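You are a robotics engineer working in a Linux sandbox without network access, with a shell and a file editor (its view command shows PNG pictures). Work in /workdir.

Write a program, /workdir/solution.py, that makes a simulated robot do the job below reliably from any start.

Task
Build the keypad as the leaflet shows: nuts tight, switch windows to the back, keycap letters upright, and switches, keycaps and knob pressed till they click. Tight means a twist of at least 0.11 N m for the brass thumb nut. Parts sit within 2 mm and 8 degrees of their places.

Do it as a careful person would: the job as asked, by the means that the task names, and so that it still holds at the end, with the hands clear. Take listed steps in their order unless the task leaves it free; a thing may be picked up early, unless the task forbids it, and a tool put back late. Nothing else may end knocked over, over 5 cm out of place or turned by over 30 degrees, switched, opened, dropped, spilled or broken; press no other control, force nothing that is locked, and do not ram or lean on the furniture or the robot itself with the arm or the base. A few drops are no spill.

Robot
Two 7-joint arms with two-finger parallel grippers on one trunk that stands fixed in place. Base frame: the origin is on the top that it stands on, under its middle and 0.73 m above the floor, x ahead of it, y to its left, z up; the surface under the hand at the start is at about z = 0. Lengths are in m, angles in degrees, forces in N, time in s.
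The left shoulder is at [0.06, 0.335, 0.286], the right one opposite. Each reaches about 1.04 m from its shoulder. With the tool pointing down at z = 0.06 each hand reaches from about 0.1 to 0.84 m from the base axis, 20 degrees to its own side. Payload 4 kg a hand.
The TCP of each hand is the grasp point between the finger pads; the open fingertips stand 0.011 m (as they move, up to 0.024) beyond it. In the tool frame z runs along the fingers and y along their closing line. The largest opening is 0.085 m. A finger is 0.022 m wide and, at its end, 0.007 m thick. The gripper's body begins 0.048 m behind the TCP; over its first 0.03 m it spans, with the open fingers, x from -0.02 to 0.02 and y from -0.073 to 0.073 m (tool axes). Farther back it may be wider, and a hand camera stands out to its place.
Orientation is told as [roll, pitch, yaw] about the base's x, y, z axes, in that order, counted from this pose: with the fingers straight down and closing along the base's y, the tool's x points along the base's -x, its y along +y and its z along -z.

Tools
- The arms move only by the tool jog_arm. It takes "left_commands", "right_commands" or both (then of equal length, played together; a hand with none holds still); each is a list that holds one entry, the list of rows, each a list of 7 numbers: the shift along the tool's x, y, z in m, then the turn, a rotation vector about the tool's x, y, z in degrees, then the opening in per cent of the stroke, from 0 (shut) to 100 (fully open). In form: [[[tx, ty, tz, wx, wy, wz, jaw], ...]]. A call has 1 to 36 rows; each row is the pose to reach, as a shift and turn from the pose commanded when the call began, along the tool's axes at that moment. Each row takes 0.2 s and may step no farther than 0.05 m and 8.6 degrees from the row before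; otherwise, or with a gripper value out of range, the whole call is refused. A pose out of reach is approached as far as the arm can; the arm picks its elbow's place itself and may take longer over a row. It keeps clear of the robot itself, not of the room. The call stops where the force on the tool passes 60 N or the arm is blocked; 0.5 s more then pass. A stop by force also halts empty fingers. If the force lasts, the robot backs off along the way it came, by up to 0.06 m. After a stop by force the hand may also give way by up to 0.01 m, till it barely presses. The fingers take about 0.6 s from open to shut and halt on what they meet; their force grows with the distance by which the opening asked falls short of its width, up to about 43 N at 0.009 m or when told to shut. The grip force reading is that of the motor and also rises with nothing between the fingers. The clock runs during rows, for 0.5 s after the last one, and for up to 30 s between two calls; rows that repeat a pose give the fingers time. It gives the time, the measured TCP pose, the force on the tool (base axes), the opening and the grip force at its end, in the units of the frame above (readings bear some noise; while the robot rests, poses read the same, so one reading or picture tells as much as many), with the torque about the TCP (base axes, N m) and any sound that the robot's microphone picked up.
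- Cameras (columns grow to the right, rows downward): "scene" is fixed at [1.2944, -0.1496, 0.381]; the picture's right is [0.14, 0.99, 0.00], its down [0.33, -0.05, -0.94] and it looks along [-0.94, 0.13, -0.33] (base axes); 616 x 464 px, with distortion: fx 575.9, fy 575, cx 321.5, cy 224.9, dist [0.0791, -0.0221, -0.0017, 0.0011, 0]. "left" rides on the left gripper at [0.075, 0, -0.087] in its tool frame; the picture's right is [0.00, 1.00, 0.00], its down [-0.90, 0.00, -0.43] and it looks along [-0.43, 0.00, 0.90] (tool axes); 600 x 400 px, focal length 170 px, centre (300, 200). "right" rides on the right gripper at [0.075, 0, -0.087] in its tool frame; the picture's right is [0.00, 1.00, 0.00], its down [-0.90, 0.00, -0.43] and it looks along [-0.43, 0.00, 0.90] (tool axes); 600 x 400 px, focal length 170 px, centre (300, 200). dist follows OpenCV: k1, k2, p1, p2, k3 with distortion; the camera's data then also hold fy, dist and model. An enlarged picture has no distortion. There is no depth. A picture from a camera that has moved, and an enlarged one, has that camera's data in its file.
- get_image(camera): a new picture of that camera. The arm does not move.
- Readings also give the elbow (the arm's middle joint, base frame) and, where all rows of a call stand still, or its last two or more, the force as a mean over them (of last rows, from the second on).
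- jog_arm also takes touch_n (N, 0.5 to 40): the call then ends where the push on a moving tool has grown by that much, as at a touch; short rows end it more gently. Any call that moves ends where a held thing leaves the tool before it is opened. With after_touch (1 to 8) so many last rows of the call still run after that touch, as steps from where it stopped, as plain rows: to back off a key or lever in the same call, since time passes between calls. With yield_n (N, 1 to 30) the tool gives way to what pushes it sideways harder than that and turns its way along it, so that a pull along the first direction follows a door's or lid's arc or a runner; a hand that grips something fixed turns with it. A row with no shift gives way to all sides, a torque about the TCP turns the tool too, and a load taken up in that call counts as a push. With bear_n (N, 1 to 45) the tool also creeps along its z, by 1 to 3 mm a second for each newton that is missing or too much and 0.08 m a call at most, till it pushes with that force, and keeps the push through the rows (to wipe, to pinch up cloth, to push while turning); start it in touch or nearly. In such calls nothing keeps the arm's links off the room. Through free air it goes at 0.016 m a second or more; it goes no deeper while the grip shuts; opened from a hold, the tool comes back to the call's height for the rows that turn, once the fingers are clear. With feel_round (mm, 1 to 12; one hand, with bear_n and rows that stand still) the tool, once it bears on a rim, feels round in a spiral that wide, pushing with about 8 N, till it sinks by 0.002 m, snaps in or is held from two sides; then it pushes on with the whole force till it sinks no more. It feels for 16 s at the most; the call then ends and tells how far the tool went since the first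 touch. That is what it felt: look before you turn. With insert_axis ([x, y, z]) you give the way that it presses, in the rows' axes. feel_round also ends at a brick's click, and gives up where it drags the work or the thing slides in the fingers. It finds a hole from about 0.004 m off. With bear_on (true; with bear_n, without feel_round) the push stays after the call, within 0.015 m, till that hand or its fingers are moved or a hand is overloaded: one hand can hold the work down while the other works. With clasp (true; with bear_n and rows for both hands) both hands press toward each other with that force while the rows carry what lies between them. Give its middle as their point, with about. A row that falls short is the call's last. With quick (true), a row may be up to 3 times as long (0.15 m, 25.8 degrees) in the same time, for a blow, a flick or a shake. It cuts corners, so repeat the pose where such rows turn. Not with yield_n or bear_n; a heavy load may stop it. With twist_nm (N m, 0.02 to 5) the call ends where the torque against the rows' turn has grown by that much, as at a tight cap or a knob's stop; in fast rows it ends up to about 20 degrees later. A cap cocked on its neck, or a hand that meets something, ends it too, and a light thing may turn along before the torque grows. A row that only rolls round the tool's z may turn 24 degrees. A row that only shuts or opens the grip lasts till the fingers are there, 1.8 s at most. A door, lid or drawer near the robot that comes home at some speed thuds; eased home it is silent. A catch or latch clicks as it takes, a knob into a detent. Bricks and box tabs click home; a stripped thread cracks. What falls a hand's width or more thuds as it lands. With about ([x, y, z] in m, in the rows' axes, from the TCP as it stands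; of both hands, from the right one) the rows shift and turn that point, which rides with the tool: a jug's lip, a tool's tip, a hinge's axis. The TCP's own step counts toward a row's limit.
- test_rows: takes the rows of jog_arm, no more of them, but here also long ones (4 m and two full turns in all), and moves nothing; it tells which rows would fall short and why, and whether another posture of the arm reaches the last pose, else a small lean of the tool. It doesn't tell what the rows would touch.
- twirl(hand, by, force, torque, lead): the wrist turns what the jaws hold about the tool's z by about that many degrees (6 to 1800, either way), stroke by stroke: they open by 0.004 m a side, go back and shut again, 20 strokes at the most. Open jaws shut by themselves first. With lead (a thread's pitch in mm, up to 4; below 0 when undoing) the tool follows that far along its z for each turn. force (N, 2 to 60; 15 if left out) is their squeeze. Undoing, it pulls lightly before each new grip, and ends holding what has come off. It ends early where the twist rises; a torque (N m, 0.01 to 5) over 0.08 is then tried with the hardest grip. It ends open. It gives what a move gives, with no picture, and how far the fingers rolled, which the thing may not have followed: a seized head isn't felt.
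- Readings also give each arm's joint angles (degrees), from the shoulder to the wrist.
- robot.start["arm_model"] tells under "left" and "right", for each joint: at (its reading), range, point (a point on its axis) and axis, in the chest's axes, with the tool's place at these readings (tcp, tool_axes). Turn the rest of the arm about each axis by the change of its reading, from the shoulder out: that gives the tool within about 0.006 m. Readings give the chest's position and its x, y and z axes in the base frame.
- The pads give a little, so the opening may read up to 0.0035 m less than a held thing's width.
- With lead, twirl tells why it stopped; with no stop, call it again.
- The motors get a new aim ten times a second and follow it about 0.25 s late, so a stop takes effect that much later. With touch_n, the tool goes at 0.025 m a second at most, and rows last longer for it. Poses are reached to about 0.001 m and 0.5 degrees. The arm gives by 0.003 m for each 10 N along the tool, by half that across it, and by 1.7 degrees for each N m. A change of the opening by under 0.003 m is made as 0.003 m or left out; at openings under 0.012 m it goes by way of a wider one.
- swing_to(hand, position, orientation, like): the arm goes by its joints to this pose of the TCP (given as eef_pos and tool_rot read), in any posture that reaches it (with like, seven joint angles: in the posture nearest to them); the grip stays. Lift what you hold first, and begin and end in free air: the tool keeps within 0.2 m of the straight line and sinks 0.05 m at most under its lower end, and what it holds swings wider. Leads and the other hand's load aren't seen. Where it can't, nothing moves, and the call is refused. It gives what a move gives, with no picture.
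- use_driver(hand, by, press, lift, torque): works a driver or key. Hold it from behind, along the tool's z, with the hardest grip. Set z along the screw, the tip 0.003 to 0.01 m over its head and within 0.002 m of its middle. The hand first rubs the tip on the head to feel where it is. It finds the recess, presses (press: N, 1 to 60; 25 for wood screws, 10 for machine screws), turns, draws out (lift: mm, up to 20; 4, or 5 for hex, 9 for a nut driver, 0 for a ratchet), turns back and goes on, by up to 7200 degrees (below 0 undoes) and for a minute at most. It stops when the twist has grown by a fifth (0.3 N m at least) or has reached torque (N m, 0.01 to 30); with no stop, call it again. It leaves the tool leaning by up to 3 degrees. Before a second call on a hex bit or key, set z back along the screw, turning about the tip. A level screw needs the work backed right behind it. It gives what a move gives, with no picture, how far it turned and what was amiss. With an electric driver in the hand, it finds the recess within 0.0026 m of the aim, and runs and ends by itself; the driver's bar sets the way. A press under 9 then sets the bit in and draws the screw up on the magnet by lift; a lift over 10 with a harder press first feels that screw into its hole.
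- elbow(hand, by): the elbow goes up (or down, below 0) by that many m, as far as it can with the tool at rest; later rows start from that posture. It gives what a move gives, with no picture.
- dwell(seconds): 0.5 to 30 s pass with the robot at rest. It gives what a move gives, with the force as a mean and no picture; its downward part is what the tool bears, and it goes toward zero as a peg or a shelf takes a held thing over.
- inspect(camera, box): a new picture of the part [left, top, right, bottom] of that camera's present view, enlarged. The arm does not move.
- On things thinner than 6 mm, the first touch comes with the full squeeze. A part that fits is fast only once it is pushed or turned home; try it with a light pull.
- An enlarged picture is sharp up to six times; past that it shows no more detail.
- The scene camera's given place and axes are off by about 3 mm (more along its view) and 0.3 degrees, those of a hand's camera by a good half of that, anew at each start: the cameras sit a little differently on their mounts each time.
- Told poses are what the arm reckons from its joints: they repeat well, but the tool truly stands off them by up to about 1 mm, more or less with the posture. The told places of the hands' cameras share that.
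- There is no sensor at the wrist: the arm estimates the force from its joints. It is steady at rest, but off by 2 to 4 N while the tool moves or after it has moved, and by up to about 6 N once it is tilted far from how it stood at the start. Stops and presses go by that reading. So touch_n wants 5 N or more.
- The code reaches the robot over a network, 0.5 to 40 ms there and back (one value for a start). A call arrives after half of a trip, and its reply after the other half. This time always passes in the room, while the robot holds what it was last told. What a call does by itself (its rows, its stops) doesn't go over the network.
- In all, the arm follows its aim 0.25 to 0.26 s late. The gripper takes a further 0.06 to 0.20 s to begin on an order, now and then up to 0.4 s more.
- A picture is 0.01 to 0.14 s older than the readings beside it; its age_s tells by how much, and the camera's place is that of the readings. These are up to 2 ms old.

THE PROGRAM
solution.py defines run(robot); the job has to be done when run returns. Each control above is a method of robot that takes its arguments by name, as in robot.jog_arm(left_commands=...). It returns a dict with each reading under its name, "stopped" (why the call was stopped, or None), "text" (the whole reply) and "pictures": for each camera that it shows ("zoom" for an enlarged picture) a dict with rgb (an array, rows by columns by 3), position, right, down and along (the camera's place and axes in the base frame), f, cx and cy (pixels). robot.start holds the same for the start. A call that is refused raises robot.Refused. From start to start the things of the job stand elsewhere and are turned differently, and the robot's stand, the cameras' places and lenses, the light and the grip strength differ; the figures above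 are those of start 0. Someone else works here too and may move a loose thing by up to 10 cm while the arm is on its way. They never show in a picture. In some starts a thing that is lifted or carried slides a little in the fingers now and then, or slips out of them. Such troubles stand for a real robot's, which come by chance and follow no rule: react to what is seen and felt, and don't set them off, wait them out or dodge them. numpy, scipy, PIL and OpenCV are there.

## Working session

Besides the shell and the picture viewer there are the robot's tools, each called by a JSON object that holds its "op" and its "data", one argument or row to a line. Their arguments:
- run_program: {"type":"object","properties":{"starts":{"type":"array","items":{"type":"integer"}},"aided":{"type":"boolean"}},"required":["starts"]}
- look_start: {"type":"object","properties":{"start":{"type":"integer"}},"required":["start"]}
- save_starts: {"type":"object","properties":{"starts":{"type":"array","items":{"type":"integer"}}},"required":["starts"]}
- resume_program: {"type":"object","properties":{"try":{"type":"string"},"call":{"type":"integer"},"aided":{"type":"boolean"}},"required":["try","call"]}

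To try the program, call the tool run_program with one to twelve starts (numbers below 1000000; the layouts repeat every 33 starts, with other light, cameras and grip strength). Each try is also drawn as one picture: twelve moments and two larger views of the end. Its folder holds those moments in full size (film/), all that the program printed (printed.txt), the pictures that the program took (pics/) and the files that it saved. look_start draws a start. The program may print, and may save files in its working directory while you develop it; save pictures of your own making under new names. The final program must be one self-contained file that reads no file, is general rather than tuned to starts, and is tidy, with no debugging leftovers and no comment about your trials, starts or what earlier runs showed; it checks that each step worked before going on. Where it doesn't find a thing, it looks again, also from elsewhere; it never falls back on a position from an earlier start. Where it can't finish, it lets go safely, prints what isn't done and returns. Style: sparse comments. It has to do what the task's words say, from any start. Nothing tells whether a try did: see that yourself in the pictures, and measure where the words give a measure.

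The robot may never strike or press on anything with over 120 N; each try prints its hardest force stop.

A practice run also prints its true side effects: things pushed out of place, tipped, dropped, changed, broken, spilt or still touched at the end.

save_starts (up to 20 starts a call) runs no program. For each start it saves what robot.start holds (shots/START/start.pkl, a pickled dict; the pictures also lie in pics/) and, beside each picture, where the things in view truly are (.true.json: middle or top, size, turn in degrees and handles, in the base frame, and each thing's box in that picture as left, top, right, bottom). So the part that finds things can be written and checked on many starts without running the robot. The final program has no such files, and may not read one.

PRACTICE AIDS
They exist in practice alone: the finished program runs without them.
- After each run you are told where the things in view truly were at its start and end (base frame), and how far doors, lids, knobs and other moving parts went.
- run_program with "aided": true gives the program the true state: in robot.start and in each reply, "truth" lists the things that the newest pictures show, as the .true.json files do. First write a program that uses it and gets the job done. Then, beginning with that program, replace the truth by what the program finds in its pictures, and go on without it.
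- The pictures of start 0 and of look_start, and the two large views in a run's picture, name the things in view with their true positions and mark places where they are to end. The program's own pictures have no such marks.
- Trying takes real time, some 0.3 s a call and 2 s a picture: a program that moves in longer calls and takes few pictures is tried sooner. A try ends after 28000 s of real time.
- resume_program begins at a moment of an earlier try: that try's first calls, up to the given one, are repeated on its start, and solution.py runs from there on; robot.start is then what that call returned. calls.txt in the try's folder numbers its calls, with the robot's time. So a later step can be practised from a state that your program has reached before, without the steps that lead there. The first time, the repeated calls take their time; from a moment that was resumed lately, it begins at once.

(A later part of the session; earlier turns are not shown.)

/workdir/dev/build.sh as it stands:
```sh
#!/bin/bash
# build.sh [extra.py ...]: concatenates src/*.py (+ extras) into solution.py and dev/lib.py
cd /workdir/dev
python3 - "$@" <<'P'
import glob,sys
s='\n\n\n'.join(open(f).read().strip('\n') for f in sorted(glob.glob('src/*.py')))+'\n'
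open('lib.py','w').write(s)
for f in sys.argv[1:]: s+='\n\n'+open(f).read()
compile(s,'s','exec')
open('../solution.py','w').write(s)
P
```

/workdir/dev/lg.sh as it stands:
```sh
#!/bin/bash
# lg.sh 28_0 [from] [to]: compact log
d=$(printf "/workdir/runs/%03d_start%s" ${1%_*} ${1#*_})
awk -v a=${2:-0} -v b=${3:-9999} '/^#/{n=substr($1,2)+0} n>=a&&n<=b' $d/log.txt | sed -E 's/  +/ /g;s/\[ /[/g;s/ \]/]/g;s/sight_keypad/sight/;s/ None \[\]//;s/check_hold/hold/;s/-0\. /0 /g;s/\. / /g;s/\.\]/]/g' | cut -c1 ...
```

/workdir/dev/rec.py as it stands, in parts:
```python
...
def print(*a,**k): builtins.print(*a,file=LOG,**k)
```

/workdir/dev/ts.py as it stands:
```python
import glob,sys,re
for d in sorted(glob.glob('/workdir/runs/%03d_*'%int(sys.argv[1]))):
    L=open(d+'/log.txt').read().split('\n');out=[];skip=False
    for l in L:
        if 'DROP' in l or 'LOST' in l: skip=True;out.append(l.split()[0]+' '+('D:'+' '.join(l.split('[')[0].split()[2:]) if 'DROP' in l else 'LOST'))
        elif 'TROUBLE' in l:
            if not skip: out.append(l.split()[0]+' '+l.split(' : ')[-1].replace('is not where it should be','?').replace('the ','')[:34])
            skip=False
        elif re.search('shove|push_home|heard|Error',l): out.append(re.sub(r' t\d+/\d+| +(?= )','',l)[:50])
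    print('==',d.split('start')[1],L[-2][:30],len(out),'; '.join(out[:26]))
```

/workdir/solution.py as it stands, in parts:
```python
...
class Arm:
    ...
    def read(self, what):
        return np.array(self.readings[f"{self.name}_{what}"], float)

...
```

{"op": "run_program", "data": {
  "starts": [217,218,219,220,221,222,223,224,225,238]
}}

```text
start 217: the program ran to its end; ended at 1124 s after 775 calls; force stops 0; side effects: none; picture: runs/041_start217/film.png
truly, at the start (base frame, m): keypad base middle [0.51, 0.013, 0.016], turned -179.0 degrees; keypad circuit board middle [0.892, 0.182, 0.01], turned 33.0 degrees; switch plate middle [0.728, 0.064, 0.019], turned 175.0 degrees; brass thumb nut middle [0.558, -0.153, 0.006], turned 111.0 degrees; brass thumb nut middle [0.591, -0.105, 0.006], turned 99.0 degrees; red key switch middle [0.256, -0.13, 0.009], turned -47.0 degrees; green key switch middle [0.209, -0.077, 0.009], turned -52.0 degrees; blue key switch middle [0.551, -0.106, 0.009], turned -84.0 degrees; purple key switch middle [0.589, 0.101, 0.009], turned -105.0 degrees; yellow keycap middle [0.506, 0.093, 0.005], turned 55.0 degrees; red keycap middle [0.37, 0.173, 0.005], turned -118.0 degrees; green keycap middle [0.187, 0.045, 0.019], turned 43.0 degrees; blue keycap middle [0.18, -0.197, 0.005], turned 142.0 degrees; purple keycap middle [0.434, -0.119, 0.005], turned 89.0 degrees; volume knob middle [0.46, 0.149, 0.008], turned 112.0 degrees; keypad leaflet middle [0.492, -0.301, 0.133], turned 179.0 degrees
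truly, at the end (base frame, m): keypad base middle [0.521, 0.013, 0.016], turned 174.0 degrees; keypad circuit board middle [0.521, 0.013, 0.024], turned 173.0 degrees; switch plate middle [0.521, 0.013, 0.018], turned 174.0 degrees; brass thumb nut middle [0.442, 0.013, 0.027], turned 129.0 degrees; brass thumb nut middle [0.597, -0.004, 0.027], turned 87.0 degrees; yellow key switch middle [0.52, 0.022, 0.022], turned 174.0 degrees; red key switch middle [0.518, 0.003, 0.022], turned 174.0 degrees; green key switch middle [0.539, 0.02, 0.022], turned 174.0 degrees; blue key switch middle [0.501, 0.024, 0.022], turned 174.0 degrees; purple key switch middle [0.469, 0.028, 0.022], turned 174.0 degrees; yellow keycap middle [0.52, 0.022, 0.033], turned 174.0 degrees; red keycap middle [0.518, 0.003, 0.033], turned 174.0 degrees; green keycap middle [0.539, 0.02, 0.033], turned 174.0 degrees; blue keycap middle [0.501, 0.024, 0.033], turned 174.0 degrees; purple keycap middle [0.469, 0.028, 0.033], turned 174.0 degrees; volume knob middle [0.567, 0.007, 0.031], turned 121.0 degrees
NOT DONE []

start 218: the program ran to its end; ended at 1201 s after 843 calls; force stops 0; side effects: none; picture: runs/041_start218/film.png
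truly, at the start (base frame, m): keypad base middle [0.305, 0.243, 0.016], turned -44.0 degrees; keypad circuit board middle [0.663, 0.097, 0.01], turned -9.0 degrees; switch plate middle [0.746, -0.059, 0.019], turned 179.0 degrees; brass thumb nut middle [0.878, 0.084, 0.006], turned 138.0 degrees; brass thumb nut middle [0.58, 0.027, 0.006], turned 14.0 degrees; yellow key switch middle [0.526, -0.12, 0.009], turned 99.0 degrees; red key switch middle [0.228, -0.116, 0.009], turned -145.0 degrees; green key switch middle [0.431, 0.152, 0.009], turned 173.0 degrees; blue key switch middle [0.544, 0.151, 0.009], turned 62.0 degrees; purple key switch middle [0.417, -0.079, 0.008], turned -50.0 degrees; yellow keycap middle [0.595, -0.077, 0.005], turned 0.0 degrees; red keycap middle [0.439, 0.091, 0.005], turned -135.0 degrees; green keycap middle [0.503, 0.007, 0.005], turned 19.0 degrees; blue keycap middle [0.078, -0.077, 0.005], turned 89.0 degrees; purple keycap middle [0.446, -0.007, 0.005], turned 80.0 degrees; volume knob middle [0.783, -0.246, 0.008], turned 92.0 degrees
truly, at the end (base frame, m): keypad base middle [0.29, 0.127, 0.016], turned 15.0 degrees; keypad circuit board middle [0.29, 0.127, 0.024], turned 16.0 degrees; switch plate middle [0.29, 0.127, 0.018], turned 16.0 degrees; brass thumb nut middle [0.363, 0.155, 0.027], turned 178.0 degrees; brass thumb nut middle [0.212, 0.114, 0.027], turned 59.0 degrees; yellow key switch middle [0.295, 0.118, 0.022], turned 16.0 degrees; red key switch middle [0.289, 0.137, 0.022], turned 15.0 degrees; green key switch middle [0.276, 0.113, 0.022], turned 16.0 degrees; blue key switch middle [0.313, 0.123, 0.022], turned 15.0 degrees; purple key switch middle [0.344, 0.132, 0.022], turned 16.0 degrees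; yellow keycap middle [0.295, 0.118, 0.033], turned 15.0 degrees; red keycap middle [0.289, 0.137, 0.033], turned 15.0 degrees; green keycap middle [0.276, 0.113, 0.033], turned 16.0 degrees; blue keycap middle [0.313, 0.123, 0.033], turned 16.0 degrees; purple keycap middle [0.344, 0.132, 0.033], turned 16.0 degrees; volume knob middle [0.246, 0.115, 0.031], turned 121.0 degrees
NOT DONE []

start 219: the program ran to its end; ended at 1123 s after 773 calls; force stops 0; side effects: none; picture: runs/041_start219/film.png
truly, at the start (base frame, m): keypad base middle [0.257, -0.138, 0.016], turned -9.0 degrees; keypad circuit board middle [0.183, 0.178, 0.024], turned 103.0 degrees; switch plate middle [0.312, 0.163, 0.019], turned -75.0 degrees; brass thumb nut middle [0.315, -0.069, 0.006], turned -118.0 degrees; brass thumb nut middle [0.28, 0.008, 0.006], turned -146.0 degrees; yellow key switch middle [0.321, -0.452, 0.009], turned -49.0 degrees; red key switch middle [0.38, -0.407, 0.009], turned 97.0 degrees; green key switch middle [0.243, -0.508, 0.009], turned -29.0 degrees; blue key switch middle [0.329, -0.258, 0.009], turned 171.0 degrees; purple key switch middle [0.091, -0.094, 0.009], turned 94.0 degrees; yellow keycap middle [0.152, -0.268, 0.005], turned 16.0 degrees; red keycap middle [0.112, -0.055, 0.005], turned 77.0 degrees; green keycap middle [0.386, -0.257, 0.005], turned -152.0 degrees; blue keycap middle [0.229, -0.28, 0.019], turned 28.0 degrees; purple keycap middle [0.263, -0.367, 0.019], turned -131.0 degrees; volume knob middle [0.22, 0.013, 0.008], turned -124.0 degrees
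truly, at the end (base frame, m): keypad base middle [0.263, -0.136, 0.016], turned -13.0 degrees; switch plate middle [0.263, -0.136, 0.018], turned -13.0 degrees; brass thumb nut middle [0.189, -0.111, 0.027], turned -156.0 degrees; brass thumb nut middle [0.341, -0.146, 0.027], turned -146.0 degrees; yellow key switch middle [0.263, -0.146, 0.022], turned -13.0 degrees; red key switch middle [0.267, -0.128, 0.022], turned -13.0 degrees; blue key switch middle [0.282, -0.15, 0.022], turned -13.0 degrees; yellow keycap middle [0.263, -0.146, 0.033], turned -13.0 degrees; red keycap middle [0.267, -0.128, 0.033], turned -13.0 degrees; green keycap middle [0.245, -0.142, 0.033], turned -13.0 degrees; blue keycap middle [0.282, -0.15, 0.033], turned -13.0 degrees; purple keycap middle [0.313, -0.157, 0.033], turned -13.0 degrees; volume knob middle [0.219, -0.126, 0.031], turned -115.0 degrees; black parts block middle [0.25, -0.354, 0.007], turned -89.0 degrees; keypad leaflet middle [0.559, -0.093, 0.133], turned -92.0 degrees; board rest middle [0.268, 0.165, 0.008], turned -75.0 degrees
NOT DONE []

start 220: the program ran to its end; ended at 1999 s after 1303 calls; force stops 0; side effects: none; picture: runs/041_start220/film.png
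truly, at the start (base frame, m): keypad base middle [0.613, 0.01, 0.016], turned -179.0 degrees; keypad circuit board middle [0.88, 0.145, 0.01], turned 14.0 degrees; switch plate middle [0.812, -0.038, 0.019], turned 160.0 degrees; brass thumb nut middle [0.785, -0.122, 0.006], turned -162.0 degrees; brass thumb nut middle [0.688, -0.114, 0.006], turned 56.0 degrees; yellow key switch middle [0.633, -0.132, 0.009], turned 171.0 degrees; red key switch middle [0.256, -0.115, 0.009], turned 123.0 degrees; green key switch middle [0.494, 0.097, 0.009], turned 35.0 degrees; blue key switch middle [0.371, -0.078, 0.009], turned -99.0 degrees; purple key switch middle [0.621, -0.051, 0.009], turned 133.0 degrees; yellow keycap middle [0.534, -0.13, 0.005], turned 58.0 degrees; red keycap middle [0.693, -0.055, 0.005], turned -75.0 degrees; green keycap middle [0.371, 0.134, 0.005], turned -53.0 degrees; blue keycap middle [0.285, 0.004, 0.019], turned 166.0 degrees; purple keycap middle [0.32, -0.097, 0.005], turned 11.0 degrees; volume knob middle [0.716, 0.093, 0.008], turned 99.0 degrees
truly, at the end (base frame, m): keypad base middle [0.282, 0.185, 0.016], turned -127.0 degrees; keypad circuit board middle [0.282, 0.185, 0.024], turned -127.0 degrees; switch plate middle [0.282, 0.185, 0.018], turned -127.0 degrees; brass thumb nut middle [0.335, 0.243, 0.027], turned -117.0 degrees; brass thumb nut middle [0.242, 0.118, 0.027], turned 119.0 degrees; yellow key switch middle [0.273, 0.19, 0.022], turned -127.0 degrees; red key switch middle [0.289, 0.178, 0.022], turned -127.0 degrees; green key switch middle [0.285, 0.205, 0.022], turned -127.0 degrees; blue key switch middle [0.262, 0.174, 0.022], turned -127.0 degrees; purple key switch middle [0.243, 0.149,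 0.022], turned -127.0 degrees; yellow keycap middle [0.273, 0.19, 0.033], turned -127.0 degrees; red keycap middle [0.289, 0.178, 0.033], turned -127.0 degrees; green keycap middle [0.285, 0.205, 0.033], turned -127.0 degrees; blue keycap middle [0.262, 0.174, 0.033], turned -127.0 degrees; purple keycap middle [0.243, 0.149, 0.033], turned -127.0 degrees; volume knob middle [0.31, 0.222, 0.031], turned 26.0 degrees
NOT DONE []

start 221: the program ran to its end; ended at 1008 s after 694 calls; force stops 0; side effects: none; picture: runs/041_start221/film.png
truly, at the start (base frame, m): keypad base middle [0.775, -0.195, 0.016], turned 158.0 degrees; keypad circuit board middle [0.219, -0.076, 0.01], turned 151.0 degrees; switch plate middle [0.27, 0.1, 0.019], turned -3.0 degrees; brass thumb nut middle [0.503, -0.025, 0.006], turned -44.0 degrees; brass thumb nut middle [0.375, -0.06, 0.006], turned -160.0 degrees; yellow key switch middle [0.487, 0.161, 0.009], turned 5.0 degrees; red key switch middle [0.666, 0.081, 0.009], turned -56.0 degrees; green key switch middle [0.516, 0.094, 0.009], turned -122.0 degrees; blue key switch middle [0.366, -0.131, 0.009], turned -166.0 degrees; purple key switch middle [0.495, -0.065, 0.009], turned -161.0 degrees; yellow keycap middle [0.523, -0.23, 0.005], turned 1.0 degrees; red keycap middle [0.457, -0.037, 0.005], turned 41.0 degrees; green keycap middle [0.558, 0.07, 0.005], turned 69.0 degrees; blue keycap middle [0.569, 0.115, 0.005], turned 92.0 degrees; purple keycap middle [0.63, -0.02, 0.019], turned -51.0 degrees; volume knob middle [0.394, 0.047, 0.008], turned 166.0 degrees
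truly, at the end (base frame, m): keypad base middle [0.438, -0.202, 0.016], turned -131.0 degrees; keypad circuit board middle [0.439, -0.202, 0.024], turned -131.0 degrees; switch plate middle [0.438, -0.202, 0.018], turned -131.0 degrees; brass thumb nut middle [0.496, -0.148, 0.027], turned -99.0 degrees; brass thumb nut middle [0.393, -0.266, 0.027], turned 118.0 degrees; yellow key switch middle [0.43, -0.197, 0.022], turned -131.0 degrees; red key switch middle [0.444, -0.21, 0.022], turned -131.0 degrees; green key switch middle [0.443, -0.183, 0.022], turned -131.0 degrees; blue key switch middle [0.417, -0.212, 0.022], turned -131.0 degrees; purple key switch middle [0.396, -0.236, 0.022], turned -132.0 degrees; yellow keycap middle [0.43, -0.197, 0.033], turned -131.0 degrees; red keycap middle [0.444, -0.21, 0.033], turned -131.0 degrees; green keycap middle [0.443, -0.183, 0.033], turned -131.0 degrees; blue keycap middle [0.417, -0.212, 0.033], turned -131.0 degrees; purple keycap middle [0.396, -0.236, 0.033], turned -132.0 degrees; volume knob middle [0.469, -0.167, 0.031], turned 153.0 degrees
NOT DONE []

start 222: the program ran to its end; ended at 1091 s after 743 calls; force stops 0; side effects: none; picture: runs/041_start222/film.png
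truly, at the start (base frame, m): keypad base middle [0.095, -0.041, 0.016], turned -91.0 degrees; keypad circuit board middle [0.087, 0.215, 0.01], turned 0.0 degrees; switch plate middle [0.284, 0.193, 0.019], turned -91.0 degrees; brass thumb nut middle [0.193, -0.064, 0.006], turned 99.0 degrees; brass thumb nut middle [0.318, -0.081, 0.006], turned 158.0 degrees; yellow key switch middle [0.377, -0.006, 0.009], turned -162.0 degrees; red key switch middle [0.322, -0.464, 0.009], turned -135.0 degrees; green key switch middle [0.384, -0.19, 0.009], turned 119.0 degrees; blue key switch middle [0.37, -0.074, 0.009], turned -106.0 degrees; purple key switch middle [0.272, -0.06, 0.009], turned 125.0 degrees; yellow keycap middle [0.139, -0.164, 0.005], turned 43.0 degrees; red keycap middle [0.23, -0.109, 0.005], turned 60.0 degrees; green keycap middle [0.359, -0.125, 0.005], turned -133.0 degrees; blue keycap middle [0.416, -0.034, 0.005], turned 62.0 degrees; purple keycap middle [0.228, -0.48, 0.005], turned 63.0 degrees; volume knob middle [0.215, 0.311, 0.008], turned -78.0 degrees
truly, at the end (base frame, m): keypad base middle [0.385, 0.153, 0.016], turned -113.0 degrees; keypad circuit board middle [0.386, 0.153, 0.024], turned -113.0 degrees; switch plate middle [0.385, 0.153, 0.018], turned -113.0 degrees; brass thumb nut middle [0.423, 0.222, 0.027], turned 157.0 degrees; brass thumb nut middle [0.363, 0.078, 0.027], turned 118.0 degrees; yellow key switch middle [0.376, 0.155, 0.022], turned -113.0 degrees; red key switch middle [0.393, 0.147, 0.022], turned -113.0 degrees; green key switch middle [0.383, 0.172, 0.022], turned -113.0 degrees; blue key switch middle [0.368, 0.137, 0.022], turned -113.0 degrees; purple key switch middle [0.356, 0.108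, 0.022], turned -113.0 degrees; yellow keycap middle [0.376, 0.155, 0.033], turned -113.0 degrees; red keycap middle [0.393, 0.147, 0.033], turned -113.0 degrees; green keycap middle [0.383, 0.172, 0.033], turned -113.0 degrees; blue keycap middle [0.368, 0.137, 0.033], turned -113.0 degrees; purple keycap middle [0.356, 0.108, 0.033], turned -113.0 degrees; volume knob middle [0.403, 0.195, 0.031], turned -25.0 degrees
NOT DONE []

start 223: the program ran to its end; ended at 1250 s after 869 calls; force stops 0; side effects: none; picture: runs/041_start223/film.png
truly, at the start (base frame, m): keypad base middle [0.23, 0.271, 0.016], turned -151.0 degrees; keypad circuit board middle [0.113, 0.591, 0.01], turned 91.0 degrees; switch plate middle [0.286, 0.488, 0.019], turned -78.0 degrees; brass thumb nut middle [0.406, 0.481, 0.006], turned -86.0 degrees; brass thumb nut middle [0.433, 0.325, 0.006], turned 134.0 degrees; yellow key switch middle [0.2, 0.092, 0.009], turned -176.0 degrees; red key switch middle [0.387, 0.018, 0.009], turned 129.0 degrees; green key switch middle [0.358, 0.13, 0.009], turned -103.0 degrees; blue key switch middle [0.374, -0.047, 0.009], turned 60.0 degrees; purple key switch middle [0.184, 0.027, 0.009], turned -25.0 degrees; yellow keycap middle [0.457, 0.225, 0.005], turned -37.0 degrees; red keycap middle [0.431, 0.164, 0.005], turned -107.0 degrees; green keycap middle [0.115, 0.066, 0.005], turned 42.0 degrees; blue keycap middle [0.296, 0.131, 0.019], turned -60.0 degrees; purple keycap middle [0.451, 0.052, 0.005], turned 165.0 degrees; volume knob middle [0.049, 0.626, 0.008], turned -25.0 degrees
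truly, at the end (base frame, m): keypad base middle [0.454, -0.125, 0.016], turned -171.0 degrees; keypad circuit board middle [0.454, -0.125, 0.024], turned -171.0 degrees; switch plate middle [0.454, -0.125, 0.018], turned -171.0 degrees; brass thumb nut middle [0.532, -0.121, 0.027], turned 108.0 degrees; brass thumb nut middle [0.378, -0.145, 0.027], turned 23.0 degrees; yellow key switch middle [0.45, -0.116, 0.022], turned -171.0 degrees; red key switch middle [0.453, -0.135, 0.022], turned -171.0 degrees; green key switch middle [0.469, -0.113, 0.022], turned -171.0 degrees; blue key switch middle [0.431, -0.119, 0.022], turned -171.0 degrees; purple key switch middle [0.4, -0.124, 0.022], turned -171.0 degrees; yellow keycap middle [0.45, -0.116, 0.033], turned -171.0 degrees; red keycap middle [0.453, -0.135, 0.033], turned -171.0 degrees; green keycap middle [0.469, -0.113, 0.033], turned -171.0 degrees; blue keycap middle [0.431, -0.119, 0.033], turned -171.0 degrees; purple keycap middle [0.4, -0.124, 0.033], turned -171.0 degrees; volume knob middle [0.499, -0.118, 0.031], turned -153.0 degrees
NOT DONE []

start 224: the program ran to its end; ended at 1078 s after 717 calls; force stops 0; side effects: none; picture: runs/041_start224/film.png
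truly, at the start (base frame, m): keypad base middle [0.231, -0.014, 0.016], turned -34.0 degrees; keypad circuit board middle [0.142, 0.175, 0.01], turned 25.0 degrees; switch plate middle [0.352, 0.192, 0.019], turned -102.0 degrees; brass thumb nut middle [0.219, 0.356, 0.006], turned -1.0 degrees; brass thumb nut middle [0.458, 0.221, 0.006], turned 180.0 degrees; yellow key switch middle [0.369, 0.073, 0.009], turned 96.0 degrees; red key switch middle [0.42, -0.319, 0.009], turned 77.0 degrees; green key switch middle [0.4, -0.007, 0.009], turned -19.0 degrees; blue key switch middle [0.268, -0.115, 0.008], turned -174.0 degrees; purple key switch middle [0.267, -0.442, 0.009], turned 103.0 degrees; red keycap middle [0.428, -0.241, 0.005], turned 111.0 degrees; green keycap middle [0.361, -0.404, 0.005], turned -98.0 degrees; blue keycap middle [0.207, -0.192, 0.005], turned 10.0 degrees; purple keycap middle [0.283, -0.218, 0.019], turned 129.0 degrees; volume knob middle [0.188, 0.312, 0.008], turned 169.0 degrees; keypad leaflet middle [0.582, -0.071, 0.133], turned -86.0 degrees
truly, at the end (base frame, m): keypad base middle [0.23, -0.018, 0.016], turned -41.0 degrees; keypad circuit board middle [0.23, -0.018, 0.024], turned -41.0 degrees; switch plate middle [0.23, -0.018, 0.018], turned -41.0 degrees; brass thumb nut middle [0.295, -0.063, 0.027], turned -63.0 degrees; brass thumb nut middle [0.176, 0.039, 0.027], turned 142.0 degrees; yellow key switch middle [0.225, -0.026, 0.022], turned -41.0 degrees; red key switch middle [0.238, -0.012, 0.022], turned -41.0 degrees; green key switch middle [0.211, -0.014, 0.022], turned -41.0 degrees; yellow keycap middle [0.225, -0.026, 0.033], turned -41.0 degrees; red keycap middle [0.238, -0.012, 0.033],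 turned -41.0 degrees; green keycap middle [0.211, -0.014, 0.033], turned -41.0 degrees; blue keycap middle [0.24, -0.039, 0.033], turned -41.0 degrees; purple keycap middle [0.264, -0.06, 0.033], turned -41.0 degrees; volume knob middle [0.195, 0.012, 0.031], turned 154.0 degrees; black parts block middle [0.323, -0.241, 0.007], turned -80.0 degrees; board rest middle [0.313, 0.213, 0.008], turned -102.0 degrees
NOT DONE []

start 225: the program ran to its end; ended at 1323 s after 896 calls; force stops 0; side effects: none; picture: runs/041_start225/film.png
truly, at the start (base frame, m): keypad base middle [0.363, -0.241, 0.016], turned -146.0 degrees; keypad circuit board middle [0.164, -0.046, 0.023], turned -22.0 degrees; switch plate middle [0.16, 0.082, 0.019], turned 0.0 degrees; brass thumb nut middle [0.295, -0.042, 0.006], turned 23.0 degrees; brass thumb nut middle [0.151, 0.145, 0.006], turned -2.0 degrees; yellow key switch middle [0.72, 0.099, 0.009], turned 159.0 degrees; red key switch middle [0.805, 0.039, 0.009], turned 111.0 degrees; green key switch middle [0.524, -0.066, 0.009], turned -152.0 degrees; blue key switch middle [0.578, -0.095, 0.009], turned -67.0 degrees; purple key switch middle [0.455, 0.08, 0.009], turned 53.0 degrees; yellow keycap middle [0.882, -0.048, 0.005], turned -168.0 degrees; red keycap middle [0.414, 0.091, 0.005], turned 137.0 degrees; green keycap middle [0.728, 0.149, 0.005], turned 88.0 degrees; blue keycap middle [0.457, -0.012, 0.005], turned 113.0 degrees; purple keycap middle [0.777, -0.032, 0.005], turned 80.0 degrees; volume knob middle [0.043, 0.138, 0.008], turned -111.0 degrees
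truly, at the end (base frame, m): keypad base middle [0.387, -0.129, 0.016], turned -168.0 degrees; keypad circuit board middle [0.387, -0.128, 0.024], turned -168.0 degrees; switch plate middle [0.387, -0.129, 0.018], turned -168.0 degrees; brass thumb nut middle [0.465, -0.121, 0.027], turned -32.0 degrees; brass thumb nut middle [0.312, -0.152, 0.027], turned -106.0 degrees; yellow key switch middle [0.384, -0.12, 0.022], turned -168.0 degrees; red key switch middle [0.387, -0.138, 0.022], turned -168.0 degrees; green key switch middle [0.402, -0.116, 0.022], turned -168.0 degrees; blue key switch middle [0.365, -0.123, 0.022], turned -169.0 degrees; purple key switch middle [0.334, -0.13, 0.022], turned -168.0 degrees; yellow keycap middle [0.384, -0.12, 0.033], turned -169.0 degrees; red keycap middle [0.387, -0.138, 0.033], turned -169.0 degrees; green keycap middle [0.402, -0.116, 0.033], turned -168.0 degrees; blue keycap middle [0.365, -0.123, 0.033], turned -169.0 degrees; purple keycap middle [0.334, -0.13, 0.033], turned -168.0 degrees; volume knob middle [0.432, -0.119, 0.031], turned -162.0 degrees
NOT DONE []

start 238: the program ran to its end; ended at 1059 s after 756 calls; force stops 0; side effects: none; picture: runs/041_start238/film.png
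truly, at the start (base frame, m): keypad base middle [0.492, -0.061, 0.016], turned 4.0 degrees; keypad circuit board middle [0.234, -0.148, 0.01], turned -21.0 degrees; switch plate middle [0.211, 0.033, 0.019], turned 26.0 degrees; brass thumb nut middle [0.333, -0.052, 0.006], turned 109.0 degrees; brass thumb nut middle [0.465, 0.002, 0.006], turned -146.0 degrees; yellow key switch middle [0.817, 0.132, 0.009], turned 92.0 degrees; red key switch middle [0.653, 0.14, 0.009], turned 153.0 degrees; green key switch middle [0.876, -0.071, 0.009], turned -168.0 degrees; blue key switch middle [0.403, 0.132, 0.009], turned -83.0 degrees; purple key switch middle [0.524, 0.049, 0.009], turned 115.0 degrees; yellow keycap middle [0.459, 0.088, 0.005], turned 97.0 degrees; red keycap middle [0.658, -0.174, 0.005], turned -162.0 degrees; green keycap middle [0.569, 0.033, 0.005], turned 79.0 degrees; blue keycap middle [0.639, 0.072, 0.019], turned -49.0 degrees; purple keycap middle [0.687, 0.058, 0.019], turned 49.0 degrees; volume knob middle [0.488, -0.238, 0.008], turned 158.0 degrees
truly, at the end (base frame, m): keypad base middle [0.498, -0.065, 0.016], turned 2.0 degrees; keypad circuit board middle [0.498, -0.065, 0.024], turned 2.0 degrees; switch plate middle [0.498, -0.065, 0.018], turned 2.0 degrees; brass thumb nut middle [0.575, -0.054, 0.027], turned 137.0 degrees; brass thumb nut middle [0.419, -0.06, 0.027], turned -163.0 degrees; yellow key switch middle [0.5, -0.074, 0.022], turned 2.0 degrees; red key switch middle [0.499, -0.055, 0.022], turned 2.0 degrees; green key switch middle [0.481, -0.075, 0.022], turned 2.0 degrees; blue key switch middle [0.519, -0.073, 0.022], turned 2.0 degrees; purple key switch middle [0.551, -0.072, 0.022], turned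 2.0 degrees; yellow keycap middle [0.5, -0.074, 0.033], turned 3.0 degrees; red keycap middle [0.499, -0.055, 0.033], turned 2.0 degrees; green keycap middle [0.481, -0.075, 0.033], turned 2.0 degrees; blue keycap middle [0.519, -0.073, 0.033], turned 2.0 degrees; purple keycap middle [0.551, -0.072, 0.033], turned 2.0 degrees; volume knob middle [0.452, -0.066, 0.031], turned -170.0 degrees
NOT DONE []
```

```bash
cd /workdir/dev; bash build.sh; python3 ts.py 41 | cut -c1-500; for d in /workdir/runs/041_*; do echo -n "${d##*start}:$(grep -c 'plan plate' $d/log.txt) "; done
```

```text
== 217 The keypad is built. 2 #422 blue switch ?; #722 keypad is not where it was
== 218 The keypad is built. 1 #690 right arm can't make way
== 219 The keypad is built. 4 #70 no hand can take board; #88 board sits badly in fingers; #113 LOST; #407 LOST
== 220 The keypad is built. 10 #78 LOST; #492 LOST; #523 yellow switch ?; #1033 LOST; #1052 knob ?; #1069 knob sits badly in fingers; #1132 knob does not go in; #1204 LOST; #1225 knob ?; #1234 knob ?
== 221 The keypad is built. 0 
== 222 The keypad is built. 1 #106 board ?
== 223 The keypad is built. 2 #187 LOST; #247 LOST
== 224 The keypad is built. 0 
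== 225 The keypad is built. 3 #149 LOST; #507 LOST; #548 LOST
== 238 The keypad is built. 2 #541 LOST; #649 LOST
217:1 218:1 219:1 220:2 221:1 222:2 223:2 224:1 225:3 238:1 
```

```bash
cd /workdir/dev; bash build.sh; ls -la /workdir/solution.py; wc /workdir/solution.py; diff snap/36.py /workdir/solution.py; python3 -c "import ast;ast.parse(open('/workdir/solution.py').read());print('ok')"; ls /workdir
```

```text
-rw-r--r-- 1 agent agent 105670 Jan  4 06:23 /workdir/solution.py
  2063  13074 105670 /workdir/solution.py
1848a1849
>         harmless_fall = shift(z=0 if part.small else MM)
1850c1851
<             stance = self.seating(arm, part, inv(arm.hold), arm.width)
---
>             stance = self.seating(arm, part, harmless_fall @ inv(arm.hold), arm.width)
ok
dev
pics
runs
shots
solution.py
start0
sv
```

```bash
cd /workdir/dev; W=140 bash lg.sh 41_220 1025 1240 | grep -v "^ *[0-9]* *jog" | head -120
```

```text
#1027 t1529/2021 review knob [715.5 93.3 -0] y1 t0 ag0.88 
#1032 t1536/2026 hold w20.8 ag0.98 d[-0.3 -0.3 0.4] r[0 1.2 0] 
#1033 LOST in swing_to w0.0 z93 True
#1033 TROUBLE knob : the knob is not where it should be
#1037 t1545/2033 identify nothing metal [0.39 -0.06 0.01] 
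#1041 t1551/2038 identify nothing metal [0.36 -0.06 0.01] 
#1047 t1557/2043 identify knob [545.9 143.5 6.8] y-112 t53 
#1047 t1557/2043 plan knob r c1.6 lean53 pitch0 tip[-2.5 0 2] 
#1052 t1568/2051 review knob None ag0.50 !! the knob is not where it should be 
#1052 TROUBLE knob : the knob is not where it should be
#1059 t1579/2059 identify knob [546.4 142.1 9.9] y-137 t55 
#1059 t1579/2059 plan knob r c1.1 lean55 pitch0 tip[0 0 2] 
#1064 t1588/2065 review knob [546.4 142.1 9.9] y-137 t55 ag0.53 
#1069 t1594/2072 hold w20.4 ag0.32 d[2.2 0 4.8] r[0.1 12.1 -0] !! the knob sits badly in the fingers 
#1069 TROUBLE knob : the knob sits badly in the fingers
#1072 t1600/2081 hold w20.4 ag0.77 d[-4.1 0 3.6] r[-0.2 34.3 0.2] 
#1075 t1607/2089 put_aside 
#1078 t1610/2091 identify knob [398.6 104.9 4.1] y0 t2 
#1078 t1610/2092 plan knob r c0.3 lean2 pitch0 tip[0 0 2] 
#1082 t1612/2094 review knob [398.6 104.9 3.8] y-0 t2 ag0.96 
#1087 t1619/2099 hold w20.8 ag0.76 d[0 0 0.5] r[0 -2.9 -0] 
#1091 t1622/2105 sight [281.9 185.1 0.1] y-127 t0 ag0.85 d[-0.5 -0.8 0] r[0 0 0.1] 
#1094 t1625/2109 hold w20.4 ag0.90 d[-0.8 -0.1 -0.4] r[0 0.6 -0] 
#1095 jog err [0.7 0.9 -14.4] F [0.44 1.11 -2.49] stopped in row 11 (right hand): the forc []
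#1097 jog err [1.3 0.6 -14.2] F [3.35 1.19 -2.05] stopped in row 34 (right hand): the forc []
#1099 jog err [0.9 0.8 -14] F [0.26 1.88 -2.49] stopped in row 32 (right hand): the forc []
#1101 jog err [0.4 1.3 -14.1] F [1.89 0.91 -2.22] stopped in row 34 (right hand): the forc []
#1106 t1656/2200 sight [281.4 185.6 0.1] y-127 t0 ag0.88 d[-0.5 0.5 0] r[0 0 -0.4] 
#1109 t1657/2203 hold w20.4 ag0.81 d[0.5 -0.1 -0.1] r[0 -1.4 -0] 
#1110 jog err [1.1 0.8 -14.5] F [0.44 3.29 -1.88] stopped in row 11 (right hand): the forc []
#1112 jog err [-1.2 0.6 -14.5] F [1.05 1.5 -4.45] stopped in row 32 (right hand): the forc []
#1114 jog err [0.1 0.1 -14.6] F [2.34 1.83 -1.57] stopped in row 33 (right hand): the forc []
#1116 jog err [-1.6 -0.2 -14.5] F [0.04 2.02 -1.5] stopped in row 32 (right hand): the forc []
#1121 t1691/2298 sight [281.5 185.3 0.1] y-127 t0 ag0.81 d[0.1 -0.2 0] r[0 0 0.4] 
#1124 t1696/2303 hold w20.4 ag0.77 d[-0.2 0.2 0] r[0 0.1 -0] 
#1125 jog err [0.2 0.2 -14.6] F [-2.04 1 -1.94] stopped in row 10 (right hand): the forc []
#1127 jog err [1.6 0.1 -14.7] F [-2.75 0.87 -4.6] stopped in row 33 (right hand): the forc []
#1129 jog err [0.3 -0.9 -14.5] F [-1.82 0.02 -3.32] stopped in row 32 (right hand): the forc []
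#1131 jog err [1 -0.4 -14.8] F [-1.08 0.18 -5.39] stopped in row 32 (right hand): the forc []
#1132 TROUBLE knob : the knob does not go in
#1135 t1726/2393 hold w20.4 ag0.90 d[0.3 0 -0.1] r[0 -0.7 -0] 
#1136 jog err [0.6 -0.2 -4.1] F [-1.6 0.86 -2.93] stopped in row 12 (right hand): the forc []
#1138 t1733/2398 put_aside 
#1141 t1735/2400 identify knob [395.2 104.8 16] y-0 t180 
#1141 t1735/2400 plan knob r c21.4 lean60 pitch120 tip[4.7 0 4.8] 
#1146 t1741/2405 review knob [398.2 103.2 19.7] y0 t175 ag0.89 
#1146 t1741/2405 plan knob r c21.4 lean55 pitch130 tip[3.1 0 11.6] 
#1150 t1744/2407 review knob [398.3 103.3 20.2] y0 t175 ag0.82 
#1155 t1750/2413 hold w20.8 ag0.74 d[0.9 -0.2 0.2] r[0 0 0] 
#1158 t1761/2427 hold w20.8 ag0.60 d[-0.2 0.2 -0.1] r[0 -0.2 0] 
#1161 t1768/2433 put_aside 
#1164 t1772/2436 identify knob [386.3 -121.1 7.8] y77 t47 
#1164 t1772/2436 plan knob r c1.6 lean47 pitch0 tip[0 0 2] 
#1168 t1778/2440 review knob [387 -119.8 6.5] y73 t52 ag0.61 
#1168 t1778/2440 plan knob r c4.0 lean52 pitch0 tip[-6 0 2] 
#1172 t1788/2447 review knob [386.3 -121.2 8.5] y83 t56 ag0.62 
#1172 t1788/2447 plan knob l c2.0 lean36 pitch20 tip[-1.4 0 5.2] 
#1177 t1798/2453 review knob [388.5 -121.1 6.5] y80 t36 ag0.65 
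#1182 t1805/2460 hold w20.0 ag0.68 d[-2.9 0 3.5] r[0 -50 -0.2] 
#1185 t1817/2477 hold w20.0 ag0.67 d[-0.2 0 0.7] r[0 0.8 -0] 
#1188 t1824/2483 put_aside 
#1192 t1828/2486 identify knob [397.6 -117.7 3.6] y-1 t1 
#1192 t1828/2486 plan knob r c1.5 lean1 pitch0 tip[0 0 2] 
#1197 t1838/2492 review knob [396.9 -116.8 2.8] y1 t1 ag0.97 
#1202 t1844/2497 hold w20.8 ag0.82 d[0.3 -0.1 0.3] r[0.1 -3.2 0] 
#1204 LOST in swing_to w0.0 z81 True
#1204 TROUBLE knob : the knob is not where it should be
#1207 t1850/2503 identify nothing metal [0.46 0.03 0.01] 
#1214 t1860/2511 identify knob [412.2 79.5 5.6] y-0 t46 
#1214 t1860/2511 plan knob l c2.9 lean46 pitch0 tip[2.5 0 2] 
#1218 t1866/2516 review knob [413.5 76.9 7.1] y-5 t50 ag0.57 
#1218 t1866/2516 plan knob r c3.3 lean50 pitch0 tip[-2.5 0 2] 
#1225 t1881/2524 review knob None ag0.47 !! the knob is not where it should be 
#1225 TROUBLE knob : the knob is not where it should be
#1229 t1889/2530 identify knob [293 163.6 40] y-36 t90 
#1229 t1889/2530 plan knob l c3.0 lean65 pitch30 tip[2 0 5.5] 
#1234 t1904/2538 review knob None ag0.42 !! the knob is not where it should be 
#1234 TROUBLE knob : the knob is not where it should be
#1238 t1914/2545 identify nothing metal [0.31 0.18 0.03] 
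```

```bash
cd /workdir/dev; W=160 bash lg.sh 41_220 1234 1500 | head -100; ls /workdir/runs | tail -15; ls /workdir/runs/*041*220* 2>/dev/null | head
```

```text
#1234 t1904/2538 review knob None ag0.42 !! the knob is not where it should be 
#1234 TROUBLE knob : the knob is not where it should be
#1238 t1914/2545 identify nothing metal [0.31 0.18 0.03] 
#1241 t1918/2548 identify nothing metal [0.33 0.22 0.03] 
#1248 t1927/2556 identify knob [409.6 83.1 10.5] y12 t90 
#1248 t1927/2556 plan knob l c4.0 lean40 pitch50 tip[-1.5 0 7.7] 
#1253 t1938/2562 review knob [410.3 84.2 10.5] y10 t90 ag0.96 
#1258 t1944/2568 hold w21.2 ag0.71 d[1.1 -0.3 -1.2] r[0 -0.1 -0] 
#1262 t1952/2578 hold w21.2 ag0.78 d[1.1 0 -1] r[0.5 0.3 0.6] 
#1265 t1960/2583 put_aside 
#1269 t1967/2588 identify knob [395.2 -119.6 -0] y3 t0 
#1269 t1967/2588 plan knob r c1.3 lean0 pitch0 tip[0 0 2] 
#1273 t1971/2591 review knob [395.2 -119.6 -0] y6 t0 ag0.92 
#1278 t1977/2597 hold w20.8 ag0.86 d[0.1 0.1 -0.1] r[0.2 0.2 -0] 
#1282 t1981/2603 sight [282 185.2 0.1] y-127 t0 ag0.87 d[0.5 -0.1 0] r[0 0 -0.2] 
#1285 t1983/2606 hold w20.8 ag0.84 d[0.7 0 -1.4] r[0 -1.7 0] 
#1286 jog err [1 0.1 -2.9] F [1.85 -0.71 -6.46]
#1289 t1989/2621 press True F[-2.1 -4.8 20.6] 
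#1297 t1997/2635 sight [281.9 185.2 0.1] y-127 t0 ag0.95 d[-0.1 0 0] r[0 0 0.1] 
#1298 t1997/2636 compare green keycap q0.91 d[0.2 0.4 1.6] 
#1299 t1997/2637 compare yellow keycap q0.92 d[0.3 0.4 1.6] 
#1300 t1997/2637 compare blue keycap q0.80 d[0.3 0.4 1.6] 
#1301 t1997/2638 compare red keycap q0.75 d[0.2 0.5 1.6] 
#1302 t1997/2639 compare purple keycap q0.95 d[0.3 0.4 1.6] 
#1303 t1997/2639 compare knob q0.85 d[-0.1 -0.8 -7.1] 
The keypad is built.
037_start215
037_start216
038_start205
039_start205
040_start205
041_start217
041_start218
041_start219
041_start220
041_start221
041_start222
041_start223
041_start224
041_start225
041_start238
calls.txt
cases.pkl
film
film.png
log.txt
o1002.jpg
o1006.jpg
o1009.jpg
o1023.jpg
o1027.jpg
```

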